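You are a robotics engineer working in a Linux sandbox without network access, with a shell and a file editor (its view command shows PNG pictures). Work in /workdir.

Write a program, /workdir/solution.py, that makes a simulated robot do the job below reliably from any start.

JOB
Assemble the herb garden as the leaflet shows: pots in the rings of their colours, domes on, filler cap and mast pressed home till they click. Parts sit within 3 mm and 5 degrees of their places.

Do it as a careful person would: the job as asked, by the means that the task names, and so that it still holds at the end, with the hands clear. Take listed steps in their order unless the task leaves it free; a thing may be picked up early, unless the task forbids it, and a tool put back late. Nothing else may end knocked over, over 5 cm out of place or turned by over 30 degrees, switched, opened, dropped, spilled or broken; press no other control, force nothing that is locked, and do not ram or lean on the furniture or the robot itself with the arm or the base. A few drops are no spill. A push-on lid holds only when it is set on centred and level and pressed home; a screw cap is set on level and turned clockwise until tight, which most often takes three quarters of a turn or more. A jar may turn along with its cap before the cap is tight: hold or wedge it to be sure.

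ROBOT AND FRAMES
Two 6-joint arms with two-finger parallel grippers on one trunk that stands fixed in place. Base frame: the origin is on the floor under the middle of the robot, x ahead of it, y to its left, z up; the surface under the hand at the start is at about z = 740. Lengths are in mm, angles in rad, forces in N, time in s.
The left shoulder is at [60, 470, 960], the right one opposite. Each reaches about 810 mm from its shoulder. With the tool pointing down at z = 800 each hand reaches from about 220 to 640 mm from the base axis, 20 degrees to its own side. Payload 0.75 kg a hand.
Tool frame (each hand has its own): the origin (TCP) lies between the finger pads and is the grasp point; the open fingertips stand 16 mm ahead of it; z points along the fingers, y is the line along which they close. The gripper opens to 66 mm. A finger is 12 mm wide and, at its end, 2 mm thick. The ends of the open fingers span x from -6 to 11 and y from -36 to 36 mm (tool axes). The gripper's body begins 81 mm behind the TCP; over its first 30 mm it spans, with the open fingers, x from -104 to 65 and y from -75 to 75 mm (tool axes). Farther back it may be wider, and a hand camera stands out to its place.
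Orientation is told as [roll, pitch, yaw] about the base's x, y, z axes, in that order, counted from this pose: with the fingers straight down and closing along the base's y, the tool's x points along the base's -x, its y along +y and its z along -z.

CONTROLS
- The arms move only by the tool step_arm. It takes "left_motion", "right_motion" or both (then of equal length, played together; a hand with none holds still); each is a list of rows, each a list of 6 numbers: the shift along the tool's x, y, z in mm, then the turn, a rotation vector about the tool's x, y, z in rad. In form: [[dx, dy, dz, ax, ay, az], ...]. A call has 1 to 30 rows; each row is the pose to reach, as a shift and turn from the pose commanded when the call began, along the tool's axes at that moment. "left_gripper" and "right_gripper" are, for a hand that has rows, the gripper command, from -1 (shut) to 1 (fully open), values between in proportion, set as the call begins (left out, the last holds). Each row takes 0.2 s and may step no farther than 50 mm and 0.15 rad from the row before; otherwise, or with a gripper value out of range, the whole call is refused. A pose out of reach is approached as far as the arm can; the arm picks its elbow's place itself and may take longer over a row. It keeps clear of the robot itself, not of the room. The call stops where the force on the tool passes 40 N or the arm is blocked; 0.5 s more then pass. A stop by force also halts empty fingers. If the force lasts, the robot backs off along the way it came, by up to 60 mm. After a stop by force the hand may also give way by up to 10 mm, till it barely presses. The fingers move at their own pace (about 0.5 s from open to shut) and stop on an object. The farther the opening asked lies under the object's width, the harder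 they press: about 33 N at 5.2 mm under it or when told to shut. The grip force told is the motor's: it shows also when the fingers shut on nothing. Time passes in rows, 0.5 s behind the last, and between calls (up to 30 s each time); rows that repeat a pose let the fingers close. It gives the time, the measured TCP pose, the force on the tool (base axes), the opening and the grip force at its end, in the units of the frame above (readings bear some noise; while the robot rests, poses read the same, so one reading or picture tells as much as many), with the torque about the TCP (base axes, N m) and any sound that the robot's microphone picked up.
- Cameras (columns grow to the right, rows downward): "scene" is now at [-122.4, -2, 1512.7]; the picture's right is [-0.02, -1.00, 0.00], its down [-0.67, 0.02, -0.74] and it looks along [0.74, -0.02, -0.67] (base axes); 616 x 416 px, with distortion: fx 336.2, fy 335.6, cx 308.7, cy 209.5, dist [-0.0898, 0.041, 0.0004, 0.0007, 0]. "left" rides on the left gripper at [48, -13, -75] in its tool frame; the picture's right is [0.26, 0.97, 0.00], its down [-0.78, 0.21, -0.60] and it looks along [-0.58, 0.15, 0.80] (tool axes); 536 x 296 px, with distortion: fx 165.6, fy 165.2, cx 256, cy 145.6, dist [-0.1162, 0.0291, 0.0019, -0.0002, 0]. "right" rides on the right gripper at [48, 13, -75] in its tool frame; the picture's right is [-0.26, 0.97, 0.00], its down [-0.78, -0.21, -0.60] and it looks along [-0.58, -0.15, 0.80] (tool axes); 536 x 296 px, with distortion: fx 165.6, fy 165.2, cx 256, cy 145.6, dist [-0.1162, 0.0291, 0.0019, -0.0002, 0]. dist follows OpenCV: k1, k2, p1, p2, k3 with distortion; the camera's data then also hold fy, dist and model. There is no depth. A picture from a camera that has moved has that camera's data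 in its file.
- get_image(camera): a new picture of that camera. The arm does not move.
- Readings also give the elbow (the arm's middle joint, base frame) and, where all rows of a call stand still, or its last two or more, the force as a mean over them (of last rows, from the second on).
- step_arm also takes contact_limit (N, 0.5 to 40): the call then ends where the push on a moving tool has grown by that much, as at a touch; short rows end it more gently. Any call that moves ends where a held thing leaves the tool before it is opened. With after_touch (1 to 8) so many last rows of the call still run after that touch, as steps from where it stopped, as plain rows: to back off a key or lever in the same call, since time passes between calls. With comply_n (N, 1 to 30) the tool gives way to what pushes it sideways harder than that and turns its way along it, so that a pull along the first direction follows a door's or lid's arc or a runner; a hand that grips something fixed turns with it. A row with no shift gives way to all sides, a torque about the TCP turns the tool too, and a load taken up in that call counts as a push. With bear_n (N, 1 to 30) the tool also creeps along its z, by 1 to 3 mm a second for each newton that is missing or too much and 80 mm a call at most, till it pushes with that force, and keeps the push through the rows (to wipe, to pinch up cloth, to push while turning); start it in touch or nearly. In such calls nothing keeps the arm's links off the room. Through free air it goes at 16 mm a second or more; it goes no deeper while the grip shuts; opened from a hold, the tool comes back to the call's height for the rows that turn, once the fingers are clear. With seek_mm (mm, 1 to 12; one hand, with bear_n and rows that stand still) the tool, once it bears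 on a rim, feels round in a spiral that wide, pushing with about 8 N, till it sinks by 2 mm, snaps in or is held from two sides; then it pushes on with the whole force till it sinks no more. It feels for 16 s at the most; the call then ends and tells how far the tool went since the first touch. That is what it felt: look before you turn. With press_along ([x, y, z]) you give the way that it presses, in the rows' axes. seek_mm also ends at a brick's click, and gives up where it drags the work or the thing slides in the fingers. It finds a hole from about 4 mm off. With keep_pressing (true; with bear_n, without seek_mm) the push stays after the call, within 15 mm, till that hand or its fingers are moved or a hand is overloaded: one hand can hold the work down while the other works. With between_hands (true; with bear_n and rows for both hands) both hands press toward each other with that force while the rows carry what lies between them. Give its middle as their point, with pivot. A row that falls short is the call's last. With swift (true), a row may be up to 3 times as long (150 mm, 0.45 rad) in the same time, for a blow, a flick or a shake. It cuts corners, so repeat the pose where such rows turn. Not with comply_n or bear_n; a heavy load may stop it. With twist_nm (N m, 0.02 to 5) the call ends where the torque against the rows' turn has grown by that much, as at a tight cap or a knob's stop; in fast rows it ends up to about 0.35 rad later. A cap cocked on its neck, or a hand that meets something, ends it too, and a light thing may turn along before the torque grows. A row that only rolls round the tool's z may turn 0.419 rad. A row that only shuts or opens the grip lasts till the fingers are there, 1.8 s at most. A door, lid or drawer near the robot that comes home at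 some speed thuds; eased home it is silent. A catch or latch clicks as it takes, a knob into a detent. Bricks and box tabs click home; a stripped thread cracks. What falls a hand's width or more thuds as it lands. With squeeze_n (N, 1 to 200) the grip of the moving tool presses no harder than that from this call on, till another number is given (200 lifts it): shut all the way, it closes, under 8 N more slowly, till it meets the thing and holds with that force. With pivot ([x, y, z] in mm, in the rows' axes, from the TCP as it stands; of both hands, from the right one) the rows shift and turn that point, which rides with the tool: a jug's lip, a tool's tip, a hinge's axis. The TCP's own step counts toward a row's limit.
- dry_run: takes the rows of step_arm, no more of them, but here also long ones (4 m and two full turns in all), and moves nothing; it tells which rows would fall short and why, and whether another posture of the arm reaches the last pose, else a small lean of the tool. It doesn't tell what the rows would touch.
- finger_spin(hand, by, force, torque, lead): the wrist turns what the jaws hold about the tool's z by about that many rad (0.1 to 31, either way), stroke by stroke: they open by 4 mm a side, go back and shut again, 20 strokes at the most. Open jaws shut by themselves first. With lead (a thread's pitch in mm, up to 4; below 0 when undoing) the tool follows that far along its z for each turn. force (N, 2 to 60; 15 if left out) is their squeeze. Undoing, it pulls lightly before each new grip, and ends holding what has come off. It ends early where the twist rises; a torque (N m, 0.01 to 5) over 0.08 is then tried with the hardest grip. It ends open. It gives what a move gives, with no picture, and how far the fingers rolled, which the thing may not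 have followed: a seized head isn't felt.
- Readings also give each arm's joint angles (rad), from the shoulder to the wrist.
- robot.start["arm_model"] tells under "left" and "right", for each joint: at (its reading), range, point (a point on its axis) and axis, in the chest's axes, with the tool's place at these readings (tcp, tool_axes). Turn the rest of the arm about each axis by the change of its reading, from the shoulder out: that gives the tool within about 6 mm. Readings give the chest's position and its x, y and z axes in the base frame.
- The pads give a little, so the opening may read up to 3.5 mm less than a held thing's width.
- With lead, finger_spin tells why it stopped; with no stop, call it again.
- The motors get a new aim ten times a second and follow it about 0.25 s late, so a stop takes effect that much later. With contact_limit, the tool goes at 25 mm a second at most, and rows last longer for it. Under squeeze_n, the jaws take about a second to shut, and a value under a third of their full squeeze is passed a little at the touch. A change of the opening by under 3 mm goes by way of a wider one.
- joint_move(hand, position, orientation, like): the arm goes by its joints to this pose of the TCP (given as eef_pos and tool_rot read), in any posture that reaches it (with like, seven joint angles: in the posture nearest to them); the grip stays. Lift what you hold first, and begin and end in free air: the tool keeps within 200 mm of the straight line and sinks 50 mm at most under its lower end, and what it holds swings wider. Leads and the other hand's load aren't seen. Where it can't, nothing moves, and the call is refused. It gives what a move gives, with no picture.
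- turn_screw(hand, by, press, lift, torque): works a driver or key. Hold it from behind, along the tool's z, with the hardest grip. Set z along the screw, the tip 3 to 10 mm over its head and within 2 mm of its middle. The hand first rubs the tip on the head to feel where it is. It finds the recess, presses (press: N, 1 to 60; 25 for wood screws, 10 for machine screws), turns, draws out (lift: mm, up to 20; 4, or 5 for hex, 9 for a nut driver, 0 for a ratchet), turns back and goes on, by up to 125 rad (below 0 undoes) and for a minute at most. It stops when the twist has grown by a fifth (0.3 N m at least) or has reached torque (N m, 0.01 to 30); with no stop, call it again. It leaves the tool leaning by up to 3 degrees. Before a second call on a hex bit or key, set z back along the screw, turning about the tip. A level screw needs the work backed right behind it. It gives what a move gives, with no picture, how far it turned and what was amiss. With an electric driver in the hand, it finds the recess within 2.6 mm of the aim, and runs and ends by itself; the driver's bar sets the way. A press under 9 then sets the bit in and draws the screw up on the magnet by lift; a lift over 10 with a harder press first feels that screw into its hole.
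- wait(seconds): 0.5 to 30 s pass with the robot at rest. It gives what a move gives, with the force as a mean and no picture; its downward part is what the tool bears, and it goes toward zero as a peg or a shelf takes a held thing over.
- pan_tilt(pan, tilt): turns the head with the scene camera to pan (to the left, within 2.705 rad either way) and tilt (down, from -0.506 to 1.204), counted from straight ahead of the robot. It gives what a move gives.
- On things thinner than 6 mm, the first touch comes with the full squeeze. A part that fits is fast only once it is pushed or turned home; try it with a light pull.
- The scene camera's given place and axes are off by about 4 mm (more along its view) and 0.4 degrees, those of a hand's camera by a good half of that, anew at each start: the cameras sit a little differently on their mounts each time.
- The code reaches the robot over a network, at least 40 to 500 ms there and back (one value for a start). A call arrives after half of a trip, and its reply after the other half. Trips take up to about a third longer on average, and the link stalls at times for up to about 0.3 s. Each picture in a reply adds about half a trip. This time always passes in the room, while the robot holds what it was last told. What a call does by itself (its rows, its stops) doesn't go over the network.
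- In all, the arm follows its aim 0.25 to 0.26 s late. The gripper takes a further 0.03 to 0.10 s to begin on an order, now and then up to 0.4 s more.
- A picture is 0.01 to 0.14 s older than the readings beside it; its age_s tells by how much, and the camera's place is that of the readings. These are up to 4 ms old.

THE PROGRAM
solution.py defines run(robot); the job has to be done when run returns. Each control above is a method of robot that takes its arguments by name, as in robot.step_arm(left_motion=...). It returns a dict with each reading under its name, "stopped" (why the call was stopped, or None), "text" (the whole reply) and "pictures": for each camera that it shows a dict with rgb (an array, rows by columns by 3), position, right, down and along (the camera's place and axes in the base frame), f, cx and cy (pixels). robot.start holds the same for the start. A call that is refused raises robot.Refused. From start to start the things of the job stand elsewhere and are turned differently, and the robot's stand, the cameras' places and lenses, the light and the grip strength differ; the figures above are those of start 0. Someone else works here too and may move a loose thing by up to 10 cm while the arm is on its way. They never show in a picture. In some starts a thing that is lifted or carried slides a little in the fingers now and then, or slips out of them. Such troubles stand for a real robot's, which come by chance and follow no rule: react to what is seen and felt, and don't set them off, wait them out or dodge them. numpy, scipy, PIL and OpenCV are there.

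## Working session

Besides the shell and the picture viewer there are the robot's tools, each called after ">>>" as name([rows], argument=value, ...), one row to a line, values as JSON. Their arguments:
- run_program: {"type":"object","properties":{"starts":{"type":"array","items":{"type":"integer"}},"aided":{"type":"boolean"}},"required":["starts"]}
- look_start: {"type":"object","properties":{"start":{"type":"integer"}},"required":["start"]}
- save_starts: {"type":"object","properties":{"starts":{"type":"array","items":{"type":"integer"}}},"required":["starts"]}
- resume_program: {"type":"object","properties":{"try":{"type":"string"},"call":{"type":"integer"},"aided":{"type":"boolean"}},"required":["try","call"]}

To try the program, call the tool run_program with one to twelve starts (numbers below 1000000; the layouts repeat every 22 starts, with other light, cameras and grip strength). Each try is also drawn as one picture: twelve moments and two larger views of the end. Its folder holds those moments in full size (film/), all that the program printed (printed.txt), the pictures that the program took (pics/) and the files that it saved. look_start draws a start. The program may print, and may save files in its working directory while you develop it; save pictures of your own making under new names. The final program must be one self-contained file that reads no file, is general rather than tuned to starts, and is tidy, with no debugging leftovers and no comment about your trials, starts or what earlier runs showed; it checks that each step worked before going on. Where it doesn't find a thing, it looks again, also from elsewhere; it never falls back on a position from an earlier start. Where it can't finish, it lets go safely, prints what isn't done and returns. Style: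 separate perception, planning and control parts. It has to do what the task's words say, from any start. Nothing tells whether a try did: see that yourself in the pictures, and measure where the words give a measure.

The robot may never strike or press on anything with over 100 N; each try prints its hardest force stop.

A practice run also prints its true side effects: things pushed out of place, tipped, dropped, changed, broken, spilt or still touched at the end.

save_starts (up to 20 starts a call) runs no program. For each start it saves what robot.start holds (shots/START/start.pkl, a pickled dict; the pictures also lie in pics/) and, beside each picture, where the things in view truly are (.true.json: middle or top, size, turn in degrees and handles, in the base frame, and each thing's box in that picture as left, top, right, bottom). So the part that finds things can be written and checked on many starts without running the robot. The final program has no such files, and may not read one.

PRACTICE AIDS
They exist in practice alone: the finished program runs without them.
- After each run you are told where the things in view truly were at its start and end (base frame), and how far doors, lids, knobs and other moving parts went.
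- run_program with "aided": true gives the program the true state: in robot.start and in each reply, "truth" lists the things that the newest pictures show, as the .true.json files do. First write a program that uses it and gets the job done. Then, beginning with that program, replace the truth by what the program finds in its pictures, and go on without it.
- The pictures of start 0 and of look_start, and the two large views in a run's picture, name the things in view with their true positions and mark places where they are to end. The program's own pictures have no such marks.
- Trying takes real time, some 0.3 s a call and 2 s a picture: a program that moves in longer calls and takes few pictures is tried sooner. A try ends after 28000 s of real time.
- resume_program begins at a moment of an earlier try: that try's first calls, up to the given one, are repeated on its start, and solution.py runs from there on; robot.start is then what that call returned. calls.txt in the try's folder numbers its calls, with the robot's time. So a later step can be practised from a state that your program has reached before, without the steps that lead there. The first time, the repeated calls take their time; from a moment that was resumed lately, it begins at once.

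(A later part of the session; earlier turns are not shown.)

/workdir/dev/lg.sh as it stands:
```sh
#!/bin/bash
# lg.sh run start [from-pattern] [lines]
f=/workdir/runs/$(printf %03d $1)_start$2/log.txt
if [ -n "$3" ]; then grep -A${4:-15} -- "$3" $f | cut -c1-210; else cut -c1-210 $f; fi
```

>>> run_program(starts=[3,6,8,12], aided=true)

```text
start 3: the program ran to its end; ended at 691 s after 385 calls; force stops 0; side effects: none; picture: runs/020_start3/film.png
truly, at the start (base frame, mm): herb trough middle [566.0, -15.0, 776.0], turned -78.0 degrees; float gauge middle [366.0, -146.0, 781.0], turned -120.0 degrees; pot deck middle [396.0, 311.0, 755.0], turned -101.0 degrees; basil pot middle [358.0, -292.0, 777.0], turned -51.0 degrees; seedling dome middle [462.0, -457.0, 761.0], turned -56.0 degrees; thyme pot middle [540.0, -260.0, 777.0], turned -75.0 degrees; seedling dome middle [677.0, -347.0, 761.0], turned -92.0 degrees; sage pot middle [451.0, -299.0, 777.0], turned -87.0 degrees; seedling dome middle [621.0, -469.0, 761.0], turned -109.0 degrees; grow lamp middle [629.0, 341.0, 755.0], turned -100.0 degrees; filler cap middle [598.0, -364.0, 748.0], turned -92.0 degrees; lamp mast middle [647.0, -253.0, 863.0], turned -104.0 degrees
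truly, at the end (base frame, mm): herb trough middle [380.0, -1.0, 776.0], turned -90.0 degrees; float gauge middle [393.0, -105.0, 791.0], turned 165.0 degrees; pot deck middle [362.0, 0.0, 817.0], turned -90.0 degrees; basil pot middle [377.0, 92.0, 799.0], turned 42.0 degrees; seedling dome middle [376.0, -40.0, 834.0], turned 4.0 degrees; thyme pot middle [377.0, 26.0, 799.0], turned -46.0 degrees; seedling dome middle [377.0, 26.0, 834.0], turned -63.0 degrees; sage pot middle [377.0, -40.0, 799.0], turned -56.0 degrees; seedling dome middle [376.0, 92.0, 834.0], turned -48.0 degrees; grow lamp middle [410.0, -1.0, 976.0], turned -90.0 degrees; filler cap middle [335.0, -105.0, 817.0], turned -47.0 degrees; lamp mast middle [449.0, -1.0, 877.0], turned 0.0 degrees
The herb garden is assembled.

start 6: the program ran to its end; ended at 794 s after 438 calls; force stops 0; side effects: none; picture: runs/020_start6/film.png
truly, at the start (base frame, mm): herb trough middle [506.0, -43.0, 776.0], turned -97.0 degrees; float gauge middle [521.0, -230.0, 781.0], turned -79.0 degrees; pot deck middle [405.0, 277.0, 755.0], turned -57.0 degrees; basil pot middle [401.0, -430.0, 777.0], turned -68.0 degrees; seedling dome middle [510.0, -444.0, 761.0], turned -105.0 degrees; thyme pot middle [591.0, -267.0, 777.0], turned -84.0 degrees; seedling dome middle [614.0, -348.0, 761.0], turned -104.0 degrees; sage pot middle [483.0, -300.0, 777.0], turned -86.0 degrees; seedling dome middle [697.0, -449.0, 761.0], turned -68.0 degrees; grow lamp middle [612.0, 315.0, 755.0], turned -96.0 degrees; filler cap middle [535.0, -365.0, 748.0], turned -86.0 degrees; lamp mast middle [686.0, -256.0, 863.0], turned -83.0 degrees; mast holder middle [686.0, -256.0, 760.0],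 turned -83.0 degrees
truly, at the end (base frame, mm): herb trough middle [382.0, -18.0, 776.0], turned -101.0 degrees; float gauge middle [373.0, -122.0, 791.0], turned -44.0 degrees; pot deck middle [365.0, -14.0, 817.0], turned -101.0 degrees; basil pot middle [397.0, 74.0, 799.0], turned 57.0 degrees; seedling dome middle [384.0, 8.0, 834.0], turned -41.0 degrees; thyme pot middle [384.0, 9.0, 799.0], turned -67.0 degrees; seedling dome middle [372.0, -56.0, 834.0], turned -69.0 degrees; sage pot middle [372.0, -56.0, 799.0], turned -68.0 degrees; seedling dome middle [396.0, 74.0, 834.0], turned -3.0 degrees; grow lamp middle [408.0, -23.0, 975.0], turned -101.0 degrees; filler cap middle [317.0, -111.0, 817.0], turned -66.0 degrees; lamp mast middle [449.0, -31.0, 877.0], turned -11.0 degrees
The herb garden is assembled.

start 8: the program ran to its end; ended at 733 s after 374 calls; force stops 0; side effects: none; picture: runs/020_start8/film.png
truly, at the start (base frame, mm): herb trough middle [558.0, -15.0, 776.0], turned -90.0 degrees; float gauge middle [339.0, -120.0, 781.0], turned -52.0 degrees; pot deck middle [447.0, 306.0, 755.0], turned -110.0 degrees; basil pot middle [376.0, -350.0, 777.0], turned -108.0 degrees; seedling dome middle [487.0, -435.0, 761.0], turned -83.0 degrees; thyme pot middle [543.0, -229.0, 777.0], turned -118.0 degrees; seedling dome middle [646.0, -339.0, 761.0], turned -103.0 degrees; sage pot middle [332.0, -198.0, 777.0], turned -93.0 degrees; seedling dome middle [635.0, -424.0, 761.0], turned -70.0 degrees; grow lamp middle [681.0, 274.0, 755.0], turned -60.0 degrees; filler cap middle [427.0, -250.0, 748.0], turned -66.0 degrees; lamp mast middle [642.0, -244.0, 863.0], turned -92.0 degrees
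truly, at the end (base frame, mm): herb trough middle [382.0, -9.0, 776.0], turned -96.0 degrees; float gauge middle [383.0, -113.0, 791.0], turned -74.0 degrees; pot deck middle [365.0, -7.0, 817.0], turned -96.0 degrees; basil pot middle [388.0, 83.0, 799.0], turned -138.0 degrees; seedling dome middle [388.0, 83.0, 834.0], turned 15.0 degrees; thyme pot middle [381.0, 18.0, 799.0], turned -95.0 degrees; seedling dome middle [375.0, -47.0, 834.0], turned -65.0 degrees; sage pot middle [375.0, -47.0, 799.0], turned -99.0 degrees; seedling dome middle [381.0, 17.0, 834.0], turned -17.0 degrees; grow lamp middle [412.0, -12.0, 976.0], turned -96.0 degrees; filler cap middle [326.0, -107.0, 817.0], turned -56.0 degrees; lamp mast middle [451.0, -16.0, 877.0], turned -6.0 degrees
The herb garden is assembled.

start 12: the program ran to its end; ended at 749 s after 407 calls; force stops 0; side effects: none; picture: runs/020_start12/film.png
truly, at the start (base frame, mm): herb trough middle [533.0, -23.0, 776.0], turned -113.0 degrees; float gauge middle [428.0, -241.0, 781.0], turned -97.0 degrees; pot deck middle [440.0, 310.0, 755.0], turned -88.0 degrees; basil pot middle [445.0, -442.0, 777.0], turned -125.0 degrees; seedling dome middle [548.0, -478.0, 761.0], turned -78.0 degrees; thyme pot middle [531.0, -237.0, 777.0], turned -100.0 degrees; seedling dome middle [619.0, -353.0, 761.0], turned -91.0 degrees; sage pot middle [358.0, -244.0, 777.0], turned -75.0 degrees; seedling dome middle [619.0, -448.0, 761.0], turned -95.0 degrees; grow lamp middle [637.0, 299.0, 755.0], turned -82.0 degrees; filler cap middle [448.0, -321.0, 748.0], turned -117.0 degrees; lamp mast middle [626.0, -264.0, 863.0], turned -80.0 degrees; mast holder middle [626.0, -264.0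, 760.0], turned -80.0 degrees
truly, at the end (base frame, mm): herb trough middle [379.0, -30.0, 776.0], turned -113.0 degrees; float gauge middle [348.0, -130.0, 791.0], turned -78.0 degrees; pot deck middle [363.0, -22.0, 817.0], turned -113.0 degrees; basil pot middle [411.0, 56.0, 799.0], turned -12.0 degrees; seedling dome middle [412.0, 57.0, 834.0], turned -57.0 degrees; thyme pot middle [386.0, -4.0, 799.0], turned -78.0 degrees; seedling dome middle [360.0, -65.0, 834.0], turned -84.0 degrees; sage pot middle [360.0, -64.0, 799.0], turned -68.0 degrees; seedling dome middle [385.0, -3.0, 834.0], turned -44.0 degrees; grow lamp middle [407.0, -42.0, 976.0], turned -114.0 degrees; filler cap middle [296.0, -107.0, 817.0], turned -85.0 degrees; lamp mast middle [443.0, -58.0, 877.0], turned -24.0 degrees; mast holder middle [624.0, -266.0, 760.0], turned -80.0 degrees
The herb garden is assembled.
```

View /workdir/runs/020_start8/film.png

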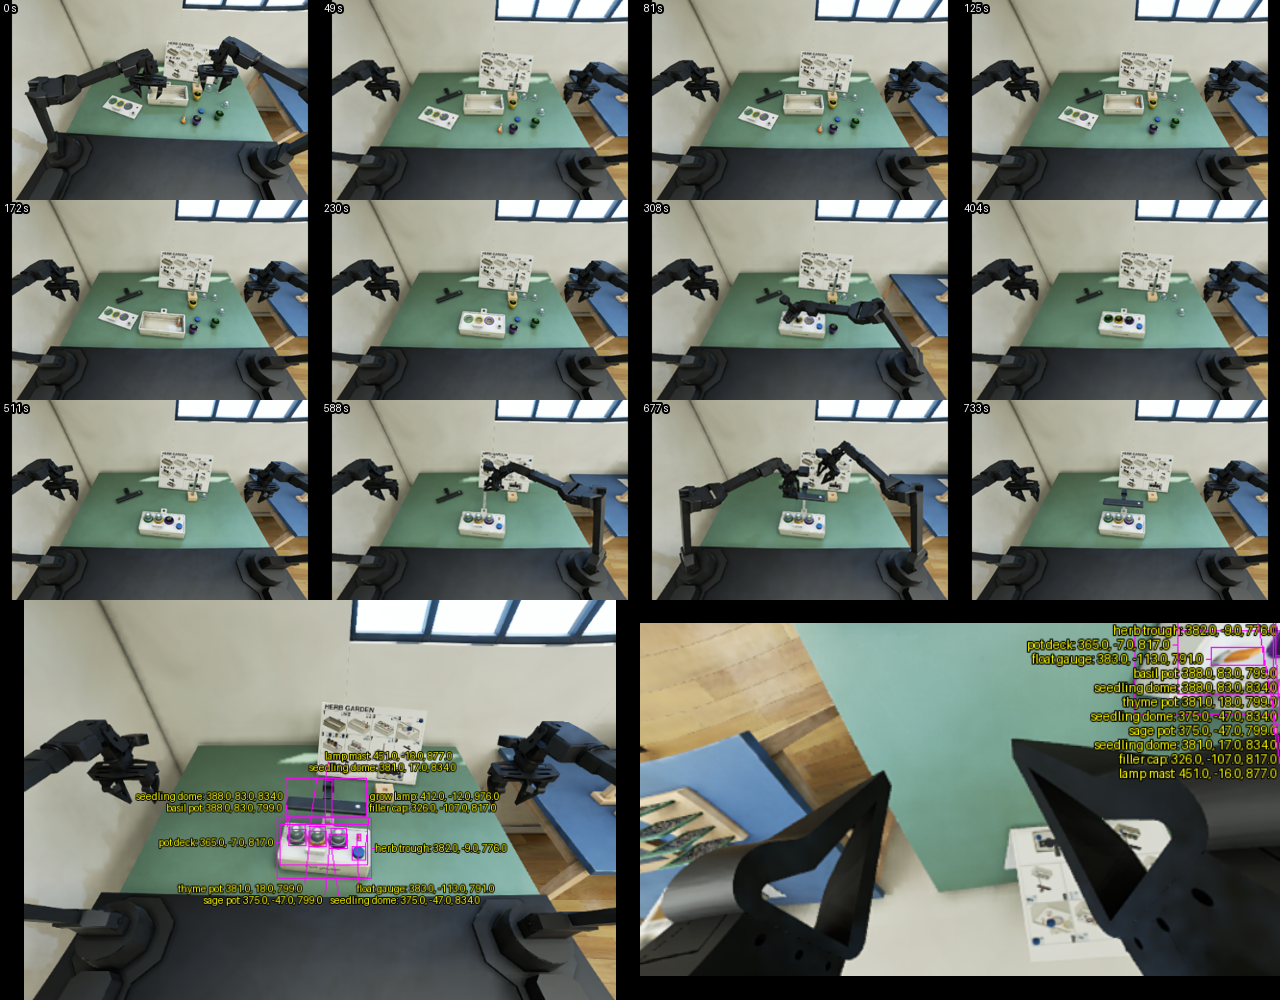

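```bash
cd /workdir/dev; for s in 3 6 8 12; do grep -E "^cal|search|^real|green pot': " ../runs/020_start$s/log.txt | sed 's/trough 0.*|//; s/TRUE//g' | cut -c1-420; done; ./lg.sh 20 8 "== mast:" 22 | cut -c1-170; ./lg.sh 20 6 "== lamp:" 32 | cut -c1-170
```

```text
v0 search all missing []
cal [array([ 1.27, -0.13, 0.18, -3.05, -0.45, 1.07]), array([-0.22, -0.29, -0.16, 1.29, 1.08, -0.97])]  trough 0.81/422 trough 2, deck 2, green pot 2, yellow pot 3, purple pot 3, float 3, cap 5, lamp 1, green dome 7, yellow dome 6, purple dome 5, mast 3
{'float': ' [0. 1.5 0. ] tilt 0', 'deck': ' [-1. 0.5 0. ] tilt 0', 'cap': ' [0. 1.5 0.2] tilt 0', 'green pot': ' [-1. 1.5 -0.5] tilt 0', 'yellow pot': ' [-1. 1.5 -0.5] tilt 0', 'purple pot': ' [-1. 1.5 -0.5] tilt 0', 'green dome': ' [-1. 0.5 -0.2] tilt 0', 'yellow dome': ' [-1. 1.5 -0.2] tilt 0', 'purple dome': ' [-1. 0.5 -0.2] tilt 0', 'mast': ' [ 0. -0.5 0. ] tilt 0', 'lamp': ' [ 0. 0. -1.] tilt 2'}
real 1319 s
v0 search all missing []
cal [array([ 0.28, -0.14, 0.2 , 1.28, -1.23, 1.42]), array([ 0.86, -0.51, 0.36, -2.75, 1.59, 3.6 ])]  trough 0.76/378 trough 7, deck 9, green pot 8, yellow pot 9, purple pot 7, float 8, cap 10, lamp 12, green dome 14, yellow dome 11, purple dome 12, mast 9
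{'float': '', 'deck': ' [-0.68 1.05 0. ] tilt 0', 'cap': ' [-0.31 0.44 0.2 ] tilt 0', 'green pot': ' [-1.17 1.67 -0.5 ] tilt 0', 'yellow pot': ' [-0.89 1.31 -0.5 ] tilt 0', 'purple pot': ' [-0.79 1.93 -0.5 ] tilt 0', 'green dome': ' [-0.98 0.69 -0.2 ] tilt 0', 'yellow dome': ' [ 0.1 1.5 -0.2] tilt 0', 'purple dome': ' [-0.79 1.93 -0.2 ] tilt 0', 'mast': ' [-0.02 -1.25 0. ] tilt 1', 'lamp': ' [-0.05 -3.52 -2. ] tilt 3
real 1544 s
v0 search all missing []
cal [array([ 0.43, -0.36, 0.56, -0.94, 0.63, -1.85]), array([ 0.75, -0.5 , 0.31, -1.04, 0.96, 3.33])]  trough 0.80/405 trough 5, deck 4, green pot 3, yellow pot 3, purple pot 3, float 4, cap 3, lamp 3, green dome 3, yellow dome 4, purple dome 3, mast 2
{'float': ' [-0.67 0.37 0. ] tilt 0', 'deck': ' [-0.21 1.38 0. ] tilt 0', 'cap': ' [-0.68 1.05 0.2 ] tilt 0', 'green pot': ' [-0.12 0.85 -0.5 ] tilt 0', 'yellow pot': ' [-0.75 0.68 -0.5 ] tilt 0', 'purple pot': ' [-1.48 1.51 -0.5 ] tilt 0', 'green dome': ' [-0.12 0.85 -0.2 ] tilt 0', 'yellow dome': ' [ 0.25 0.79 -0.2 ] tilt 0', 'purple dome': ' [-1.48 1.51 -0.2 ] tilt 0', 'mast': ' [-0.25 -0.15 0. ] tilt 0', 'lamp': 
real 1386 s
v0 search all missing []
cal [array([ 0.67, -0.32, 0.69, -0.86, -0.86, 0.44]), array([-2.09, -0.37, 0.11, 4.96, 2.46, 0.57])]  trough 0.85/446 trough 4, deck 2, green pot 10, yellow pot 6, purple pot 6, float 7, cap 9, holder 7, lamp 3, green dome 11, yellow dome 11, purple dome 9, mast 7
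{'float': ' [ 0.16 -0.96 -0. ] tilt 0', 'deck': ' [-1.11 0.65 0. ] tilt 0', 'cap': ' [-0.69 0.18 0.2 ] tilt 0', 'green pot': ' [ 0.33 0.35 -0.5 ] tilt 0', 'yellow pot': ' [-0.67 0.78 -0.5 ] tilt 0', 'purple pot': ' [-1.28 0.3 -0.5 ] tilt 0', 'green dome': ' [-0.98 0.88 -0.2 ] tilt 0', 'yellow dome': ' [-1.2 -0.53 -0.2 ] tilt 0', 'purple dome': ' [-0.36 0.69 -0.2 ] tilt 0', 'mast': ' [ 0.77 0.35 -0. ] tilt 0', 'lamp':
real 1423 s
== mast: call 281, t=558
v127 close_in mast [ 0.74 0.61 -0.83 0.03 -0.14 -0.38] lean 40 holder 0.99/79 | mast 0.90/105 | mast 0.96/117 | mast 0.92/117
v128 holds mast opening 15.4 tilt 1.3 slip [ 0.68 -0.28 -0.4 ] 0.6 mast 0.93/96
v129 holds mast opening 15.4 tilt 0.4 slip [ 0.35 0.07 -0.29] 0.1 mast 0.81/78
v130 off [ 0.28 3.85 68.82] rot [-0.56 -0.86 -0.8 ] F [-1.0, -0.7, 1.2] trough 0.95/176 | mast 0.88/159 TRUE [ 3.31 4.25 66. ] tilt 1
v131 off [ 2.19 3.93 65.62] rot [ 0.28 -0.31 -1.44] F [-0.9, -1.1, 0.3] trough 0.96/152 | mast 0.80/119 | mast 0.81/121 TRUE [ 3.41 3.26 65. ] tilt 0
v132 holds mast opening 15.4 tilt 0.6 slip [-0.11 -0.03 0.07] 0.1 mast 0.94/99
v133 off [ 0.43 -0.9 57.55] rot [-0.08 0.46 0.28] F [-2.0, -1.6, -0.1] trough 0.96/142 | mast 0.81/130 TRUE [-0.15 -1.14 56. ] tilt 0
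v134 off [-1.21 2.54 52.34] rot [0.24 0.03 0.37] F [1.2, 0.2, 1.5] trough 0.96/140 | mast 0.83/131 TRUE [-0.46 1.84 51. ] tilt 0
v135 off [-0.9 -0.09 49.98] rot [-0.09 0.5 0.11] F [4.7, 2.7, 4.7] trough 0.96/139 | mast 0.85/129 TRUE [-1.14 -1.25 48. ] tilt 0
v136 off [-0.86 -0.28 49.86] rot [ 0.01 -0.03 0.54] F [3.2, 1.9, 0.3] trough 0.95/163 | mast 0.86/172 TRUE [-1.14 -1.25 48. ] tilt 1
v137 holds mast opening 15.4 tilt 1.8 slip [0.09 0.04 0.15] 1.1 mast 0.80/92 | mast 0.81/87
v138 off [ 0.87 0.54 41.22] rot [-0.25 -0.44 0.43] F [1.9, 1.0, 1.0] trough 0.95/164 | mast 0.85/169 TRUE [-0.15 -1.14 40. ] tilt 1
v139 holds mast opening 15.4 tilt 0.7 slip [-0.12 -0.04 -0.06] 0.7 mast 0.87/94
v140 off [ 4.59 2.49 10.73] rot [-1.59 -0.87 -0.34] F [1.2, 0.7, 1.3] trough 0.94/162 | mast 0.66/147 | mast 0.66/147 TRUE [ 0.74 -0.04 10. ] tilt 0
[316 step_arm] ['heard: snap']
== lamp: call 320, t=642
v145 close_in lamp [ 0.36 -0.05 -1.64 -0.13 0.05 0.02] lean 25 lamp 0.81/166 | lamp 0.73/129 | lamp 0.77/120 | lamp 0.76/119
v146 holds lamp opening 41.5 tilt 1.3 slip [-0.52 -0.21 0.01] 0.2 lamp 0.79/111 | lamp 0.80/113
v147 holds lamp opening 41.5 tilt 0.7 slip [-0.1 -0.1 -0.17] 0.1 lamp 0.79/117 | lamp 0.80/115
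v148 off [ 0.7 1.66 48.47] rot [0.77 0.44 0.11] F [3.5, -4.8, 0.3] trough 0.60/57 | mast 0.73/95 | lamp 0.92/143 TRUE [ 3.72 1.56 47. ] tilt 3
v149 off [ 1.29 1.59 48.94] rot [1.51 0.3 0.19] F [2.9, -3.7, -0.3] trough 0.77/131 | mast 0.70/88 | lamp 0.75/140 | lamp 0.77/146 TRUE [ 3.72 1.56 48. ] tilt 2
v150 holds lamp opening 41.5 tilt 2.9 slip [-0.26 0.09 0.32] 2.8 lamp 0.82/122
== lamp: call 398, t=727
v184 close_in lamp [ 0.41 -0.42 1.13 -0.04 -0.11 -0.2 ] lean 54 lamp 0.93/158 | lamp 0.86/168 | lamp 0.80/116 | lamp 0.75/105 | lamp 0.85/111
v185 holds lamp opening 23.3 tilt 0.7 slip [1.36 0.21 0.93] 2.0 lamp 0.84/111
v186 holds lamp opening 23.3 tilt 0.9 slip [ 0.15 -0.09 -0.05] 0.2 lamp 0.84/109
v187 off [ 0.02 -2.7 45.3 ] rot [-0.11 1.03 -0.13] F [-0.3, 0.2, 1.1] trough 0.65/53 | mast 0.85/120 | lamp 0.95/161 TRUE [ 3.87 -2.76 45. ] tilt 1
v188 off [ 1.47 -3.5 44.58] rot [ 0.09 0.87 -0.37] F [0.0, 1.1, -0.6] trough 0.75/135 | mast 0.90/161 | lamp 0.63/104 | lamp 0.64/107 TRUE [ 3.87 -2.76 44. ] tilt 1
v189 holds lamp opening 23.2 tilt 0.7 slip [ 0.01 -0.04 -0. ] 0.0 lamp 0.91/120
v190 off [ 0.01 -0.37 37.3 ] rot [0.26 0.34 0.13] F [-0.5, 0.1, 0.0] trough 0.77/139 | mast 0.89/159 | lamp 0.61/111 | lamp 0.61/111 TRUE [ 2.32 -0.01 37. ] tilt 1
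v191 off [ 0.25 -0.26 35.66] rot [0.17 0.53 0.37] F [-0.5, 1.7, -0.7] trough 0.65/58 | mast 0.85/117 | lamp 0.93/159 TRUE [ 1.34 -0.2 35. ] tilt 1
v192 holds lamp opening 23.2 tilt 0.5 slip [-0.03 -0.01 0.02] 0.0 lamp 0.86/112
v193 off [-0.6 -0.17 18.25] rot [-0.23 0.57 0.56] F [0.6, -0.6, 0.5] trough 0.64/58 | mast 0.77/100 | lamp 0.92/145 TRUE [ 0.36 -0.39 17. ] tilt 1
v194 holds lamp opening 23.2 tilt 0.7 slip [-0.01 0.01 0. ] 0.0 lamp 0.86/112
v195 off [-0.25 0.04 1.01] rot [-0.51 0.13 0.19] F [1.5, 0.0, 0.8] trough 0.66/68 | mast 0.84/75 | lamp 0.96/136 TRUE [ 0.36 -0.39 0. ] tilt 1
[434 step_arm] ['heard: pop']
v196 seated [-0.36 0.23 -0.8 1.25 -0.69 -0.05] trough 0.65/75 | mast 0.89/79 | lamp 0.96/192
The herb garden is assembled.
{'float': '', 'deck': 'TRUE [-0.68 1.05 0. ] tilt 0', 'cap': 'TRUE [-0.31 0.44 0.2 ] tilt 0', 'green pot': 'TRUE [-1.17 1.67 -0.5 ] tilt 0', 'yellow pot': 'TRUE [-0.89 1.
real 1544 s
```

```bash
cd /workdir && wc -l src/*.py && cat src/p_job.py
```

```text
  150 src/a_geometry.py
  120 src/b_shape.py
  255 src/c_parts.py
  198 src/d_view.py
   37 src/e_handcam.py
   85 src/e_layout.py
  130 src/e_survey.py
   63 src/f_kinematics.py
  152 src/g_routes.py
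   51 src/h_calibration.py
  117 src/i_choices.py
  163 src/m_arm.py
  122 src/m_body.py
  142 src/n_fitting.py
  214 src/p_job.py
    4 src/z_run.py
 2003 total


class Job:
    """The steps of the assembly, each tried anew after a setback."""

    ATTEMPTS = 5

    def __init__(self, robot):
        self.body = Body(robot)
        self.link, self.arms, self.layout = self.body.link, self.body.arms, self.body.layout

    # ---- taking a part

    def close_in(self, arm, name, grip):
        """Bring the open fingers round a thing, steering by the hand's camera; gives its pose."""
        opening = min(grip_width(SHAPES[name], grip) + 24, 66)
        self.body.travel(arm, backed(self.layout.where[name] @ grip, 70), opening=opening)
        doubt = 7.0
        for distance in (22, 0, 0, 0, 0):
            fit = self.layout.sight(arm.look(), name, doubt)
            if fit is None or not fit.count:
                raise Setback(f"the {name} is not where it was")
            self.layout.correct(name, fit.T)
            goal, doubt = backed(fit.T @ grip, distance), 1.5
            if arm.miss(goal) < 2.2:
                break
            arm.steer(goal, step=15)
        return fit.T

    def read_holder(self, arm):
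        """The mast's own faces do not show how it is turned; its holder does."""
        self.body.face(arm, apply(self.layout.where["holder"], 20 * Z), 220, 0, 25)
        fit = self.layout.sight(arm.look(), "holder", 15)
        if fit is None:
            raise Setback("the mast's holder is not where it was")
        self.layout.correct("holder", fit.T)
        self.layout.put("mast", lifted(self.layout.where["holder"], 8))

    def take(self, name):
        """Grip the part and lift it."""
        part, arm, where = PARTS[name], self.arms[PARTS[name].hand], self.layout.where
        if name not in where:
            raise Setback(f"the {name} is not found")
        if name == "mast" and "holder" in where and norm((where[name] - where["holder"])[:2, 3]) < 20:
            self.read_holder(arm)
        cost, grip = best_grip(part, where[name], self.layout.seat(name), self.body.room(arm, name))
        if cost == np.inf:
            raise Setback(f"no way to hold the {name}")
        lies = self.close_in(arm, name, grip)
        held = squared(inv(arm.tool) @ lies, grip)
        arm.grip(0)
        if abs(arm.opening + 0.5 - grip_width(part.shape, grip)) > 5:
            raise Setback(f"the fingers did not close on the {name}")
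        del where[name]
        arm.cargo, arm.held = name, held
        arm.glide(lifted(arm.tool, 45), step=10)
        self.body.check_hold(arm)
        sunk = lies[2, 3] + 45 - (arm.tool @ arm.held)[2, 3]
        if sunk > 8:
            arm.glide(lifted(arm.tool, sunk), step=10)

    # ---- fitting a part

    def carry_over(self, arm):
        """Bring the held part above its seat; a big one stops higher up first, in case it has slid."""
        part, seat = PARTS[arm.cargo], self.layout.seat(arm.cargo)
        arm.held = arm.held @ inv(best_turn(part, seat, arm.held, self.body.room(arm))[1])
        above = lifted(seat, part.entry + HOVER)
        if part.watch:
            self.body.travel(arm, drawn_in(arm.side, lifted(above, 25) @ inv(arm.held), REACH - 10))
            self.body.check_hold(arm)
        self.body.travel(arm, above @ inv(arm.held))

    def let_go(self, arm):
        self.layout.where[arm.cargo] = arm.tool @ arm.held
        arm.cargo = None
        arm.grip(arm.opening + 12)
        arm.glide(backed(arm.tool, 45), step=12)

    def seen_offset(self, name, eye):
        """How a part that should be on its seat lies there, or None where it is not seen."""
        part, view, hand = PARTS[name], eye.look(), self.body.hands(eye)
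        base = self.layout.sight(view, part.base, 3.0, hand)
        found = base and self.layout.track(view, name, base.carrying(part.seat, 0.2 * self.layout.PLAY),
                                           slack_of(1.5, 1.5, 1.5, 1.5), slack_of(4, 4, 6, 4), hand)
        return found and inv(found[1]) @ found[0].T

    def check_seated(self, name, eye):
        """Note the part as fitted if one of three views shows it in its place."""
        seat = self.layout.where[name] = self.layout.seat(name)
        for turn in (None, -25, 25):
            if turn:
                self.body.face(eye, apply(seat, 20 * Z), 190, turn, 30)
            offset = self.seen_offset(name, eye)
            if offset is not None and norm(offset[:3, 3]) < 3.5 and tilt_of(offset) < 4 * DEG:
                return self.layout.fitted.append(name)
        if offset is None:
            del self.layout.where[name]
            raise Setback(f"the {name} is not seen on its seat")
        self.layout.where[name] = seat @ offset
        raise Setback(f"the {name} sits askew")

    def fit_part(self, name):
        part, arm = PARTS[name], self.arms[PARTS[name].hand]
        if arm.cargo is None:
            self.take(name)
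        self.carry_over(arm)
        fitting, self.link.catch = Fitting(self.body, arm), None
        fitting.seat_part()
        self.let_go(arm)
        if part.clicks and self.link.catch == "shut":
            self.layout.where[name] = self.layout.seat(name)
            self.layout.fitted.append(name)
        else:
            self.check_seated(name, fitting.eye)

    # ---- the trough

    def draw_trough_near(self):
        """Draw the trough to where both arms reach all of it."""
        start = self.layout.where["trough"]
        goal = best_trough_place(start, self.layout.things("trough", *self.layout.fitted))
        if goal is start:
            return
        grips = {}
        for arm, sign in zip(self.arms.values(), (-1, 1)):
            room = self.body.room(arm, "trough")
            options = [grip for y in (-25, -40, -10) for grip in grips_at((133.5 * sign, y, 61), (15, 25, 35, 45), np.pi / 2)]
            grips[arm] = easiest(options, lambda g: sum(taking_effort(arm.side, T @ g, room, 34) for T in (start, goal)))[1]
            self.close_in(arm, "trough", grips[arm])
        for arm in grips:
            arm.grip(0)
        start = self.layout.where["trough"]
        way = straight(start, goal, 8)
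        pull = 8 * unit((goal - start)[:3, 3])
        holds = {arm: inv(start) @ arm.tool for arm in grips}
        paths = {arm: follow(arm.side, arm.q, [T @ hold for T in way], 0.0) for arm, hold in holds.items()}
        if None in paths.values():
            raise Setback("the arms cannot draw the trough that way")
        play({arm: arm.rows(path, pull) for arm, path in paths.items()})
        play({arm: arm.rows([arm.q], 0 * pull) for arm in grips})
        ends = [arm.tool @ inv(hold) for arm, hold in holds.items()]
        self.layout.put("trough", levelled(sum(ends) / 2, TABLE_Z))
        for arm in grips:
            arm.grip(30)
        for arm in grips:
            arm.glide(backed(arm.tool, 70), step=15)
        fit = self.layout.sight(arm.look(), "trough", 5)
        if fit is None:
            raise Setback("the trough did not follow the hands")
        self.layout.correct("trough", fit.T)

    # ---- setbacks

    def put_down(self, arm):
        """Stand the held part on a clear spot of the table."""
        self.body.check_hold(arm)
        name, tool = arm.cargo, free_place(PARTS[arm.cargo], arm.held, self.body.room(arm))
        self.body.travel(arm, None if tool is None else lifted(tool, 25))
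        arm.glide(lifted(tool, -2), step=4)
        self.let_go(arm)
        self.layout.put(name, levelled(self.layout.where[name], TABLE_Z))

    def back_off(self, arm):
        """Take a hand out of touch, with what it still holds."""
        if arm.cargo and arm.opening < grip_width(SHAPES[arm.cargo], inv(arm.held)) / 2:
            arm.cargo = None
        if norm((arm.tool - arm.home)[:3, 3]) < 40:
            return
        if arm.cargo:
            self.body.check_hold(arm)
            arm.glide(drawn_in(arm.side, lifted(arm.tool, PARTS[arm.cargo].entry + 10), REACH), step=8)
        else:
            arm.grip(arm.opening + 12)
            arm.glide(drawn_in(arm.side, backed(arm.tool, 45), REACH), step=12)

    def recover(self, regrip):
        """Take both hands out of the way after a setback; with regrip, empty them too."""
        moves = [lambda arm: self.link("wait", seconds=0.5), self.back_off]
        moves += [lambda arm: arm.cargo and self.put_down(arm)] if regrip else []
        for move, arm in itertools.product(moves + [self.body.go_home], self.arms.values()):
            try:
                move(arm)
            except Setback as setback:
                print(f"While backing off: {setback}")

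    def attempt(self, title, step):
        """Try a step until it works; tells whether it did."""
        for attempt in range(1, self.ATTEMPTS + 1):
            try:
                self.body.survey(("trough", "holder", title) if attempt > 1 else (), title != "calibration")
                step()
                for arm in self.arms.values():
                    self.body.go_home(arm)
                return True
            except Setback as setback:
                print(f"{title}, attempt {attempt}: {setback}")
                self.recover(regrip=attempt in (3, self.ATTEMPTS))
                if title in self.layout.fitted:
                    return True
        return False

    def steps(self):
        steps = [(name, lambda name=name: self.fit_part(name)) for name in PARTS]
        steps.insert(1, ("drawing the trough near", self.draw_trough_near))
        return [("calibration", self.body.calibrate)] + steps

    def assemble(self):
        for arm in self.arms.values():
            arm.park()
        if all(self.attempt(*step) for step in self.steps()):
            print("The herb garden is assembled.")
        else:
            print("Not done:", ", ".join(name for name in PARTS if name not in self.layout.fitted))
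```

```bash
cd /workdir && cat src/m_arm.py && cat src/z_run.py
```

```text
# ======================================================================
# Control
# ======================================================================

class Setback(Exception):
    """A step did not go as planned."""


class Link:
    """Calls the robot's controls, hands the readings to the arms, and keeps the last sound that a catch made."""

    def __init__(self, robot):
        self.robot, self.start = robot, robot.start
        self.arms, self.catch = [], None

    def __call__(self, control, **arguments):
        try:
            reply = getattr(self.robot, control)(**arguments)
        except self.robot.Refused as refusal:
            raise Setback(f"{control} was refused: {refusal}") from None
        for sound in re.findall("snap|click|pop", str(reply.get("heard"))):
            self.catch = "open" if sound == "pop" else "shut"
        for arm in self.arms:
            if arm.side + "_eef_pos" in reply:
                arm.note(reply)
        return reply


class Arm:
    """Moves one tool to true poses, making up for the joints' offsets, play and softness."""

    STIFFNESS = np.array([170.0, 280.0, 280.0, 85.0, 250.0, 12.0])

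    def __init__(self, link, side):
        self.link, self.side = link, side
        self.home = leaning(SHOULDER[side] + (280, 0, 70), 0, 0)
        self.offsets = np.zeros(6)
        self.trim = np.zeros((2, 6))
        self.going = np.zeros(6)
        self.strain = np.zeros(6)
        self.cargo, self.held = None, None
        link.arms.append(self)
        self.note(link.start)
        self.command = self.read
        self.camera = HandCamera(link.start["pictures"][side], self.read, self.opening)

    @property
    def q(self):
        return self.read_q + self.offsets

    @property
    def tool(self):
        return chain(self.side, self.q)[0]

    def note(self, reply):
        side, self.reply = self.side, reply
        self.opening = reply[side + "_opening"]
        self.read_q = np.delete(reply[side + "_joint angles"], 2)
        turn = Rotation.from_euler("xyz", reply[side + "_tool_rot"]).as_matrix()
        self.note_pose(pose(reply[side + "_eef_pos"], turn @ FINGERS_DOWN))

    def note_pose(self, read):
        """Refine the coarse joint readings by the finer reading of the tool's pose."""
        scale = np.array([1, 1, 1, 200, 200, 200.0])
        jacobian = arm_jacobian(self.side, self.read_q) * scale[:, None]
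        miss = twist_between(chain(self.side, self.read_q)[0], read) * scale
        self.read_q = self.read_q + np.linalg.solve(jacobian.T @ jacobian + 100 * np.eye(6), jacobian.T @ miss)
        self.read = read

    def look(self):
        picture = self.link("get_image", camera=self.side)["pictures"][self.side]
        self.note_pose(self.camera.read_tool(picture))
        return self.camera.view(picture, self.tool, self.opening)

    def lead(self, q, going):
        """How far each joint's aim must lie ahead of it while it goes down (-1) or up (1)."""
        torque = gravity_torque(self.side, q)
        middle = np.array([0, -5, -6, 0, 0, 0]) - torque * (0, 2.9, 0, 10, 8, 10)
        play = np.array([2.5, 12 + 1.1 * torque[1], 7.3, 2.5, 3, 3])
        return (middle + going * play) / 1000 + self.trim.mean(0) + going * (self.trim[1] - self.trim[0]) / 2

    def rows(self, path, forces):
        """The poses to command so that the joints follow the path and the tool pushes with the forces."""
        aims, before = [], self.q + self.strain
        for q, force in zip(path, np.broadcast_to(forces, (len(path), 3))):
            self.strain = arm_jacobian(self.side, q)[:3].T @ force / 1000 / self.STIFFNESS
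            aim = q + self.strain
            self.going = np.clip(self.going + (aim - before) / 0.0008, -1, 1)
            aims.append(chain(self.side, aim - self.offsets + self.lead(q, self.going))[0])
            before = aim
        return aims

    def run(self, path, forces=0.0, rest=1, opening=None):
        fingers = {} if opening is None else {self.side + "_gripper": opening / 33 - 1}
        play({self: self.rows(path, forces)}, rest, **fingers)

    def learn(self, wanted):
        """Adjust the leads by what the last free move fell short of the wanted joint angles."""
        short = np.clip(wanted - self.q, -0.03, 0.03)
        share = np.array([1 - self.going, 1 + self.going]) / 2
        self.trim += short * (0.3 + 0.7 * share) * (0.4, 0.7, 0.5, 0.15, 0.2, 0.15)

    def miss(self, goal):
        twist = twist_between(self.tool, goal)
        return norm(twist[:3]) + 60 * norm(twist[3:])

    def way_through(self, goals, step):
        poses = [T for a, b in zip([self.tool] + goals, goals) for T in straight(a, b, step)]
        path = follow(self.side, self.q, poses, 0.0)
        if path is None:
            raise Setback(f"the {self.side} arm cannot reach there")
        return path

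    def glide(self, *goals, step=25.0):
        """Go straight through the goals, which may lie in touch with something."""
        self.run(self.way_through(list(goals), step))

    def steer(self, *goals, step):
        """Go straight through goals in free air."""
        path = self.way_through(list(goals), step)
        self.run(path)
        self.learn(path[-1])

    def press(self, depth, newtons):
        """Go straight down, push, and ease off to a light touch that cannot pull on the work."""
        path = self.way_through([lifted(self.tool, -depth)], 2.0)
        way = self.rows(path, -Z)
        push = self.rows(path[-1:] * 6, -np.outer(np.linspace(2, newtons, 6), Z))
        play({self: way + push + push[-1:] * 3 + push[-2::-2]})
        self.strain = np.zeros(6)

    def grip(self, opening, **options):
        options[self.side + "_gripper"] = float(np.clip(opening / 33 - 1, -1, 1))
        play({self: [self.command]}, 2, **options)

    def park(self):
        self.link("joint_move", hand=self.side, position=self.home[:3, 3].tolist(), orientation=[0, 0, 0])
        self.command = self.home


def play(aims, rest=1, **options):
    """Send each arm through its poses; all lists are equally long."""
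    arms = list(aims)
    frames, before = [], [arm.command for arm in arms]
    for frame in zip(*aims.values()):
        twists = [twist_between(a, b) for a, b in zip(before, frame)]
        count = 1 + int(max(max(norm(t[:3]) / 45, norm(t[3:]) / 0.14) for t in twists))
        frames += [[nudged(a, t * (k + 1) / count) for a, t in zip(before, twists)] for k in range(count)]
        before = frame
    frames += [before] * rest
    for first in range(0, len(frames), 30):
        chunk = frames[first:first + 30]
        for k, arm in enumerate(arms):
            local = [inv(arm.command) @ frame[k] for frame in chunk]
            options[arm.side + "_motion"] = [np.r_[T[:3, 3], rotvec(T[:3, :3])].tolist() for T in local]
        reply = arms[0].link("step_arm", **options)
        cut_short = reply["stopped"] or "out of reach" in reply["text"]
        for arm, last in zip(arms, chunk[-1]):
            arm.command = arm.read if cut_short else last
        if cut_short:
            raise Setback(reply["stopped"] or "a pose was out of reach")


def run(robot):
    Job(robot).assemble()
```

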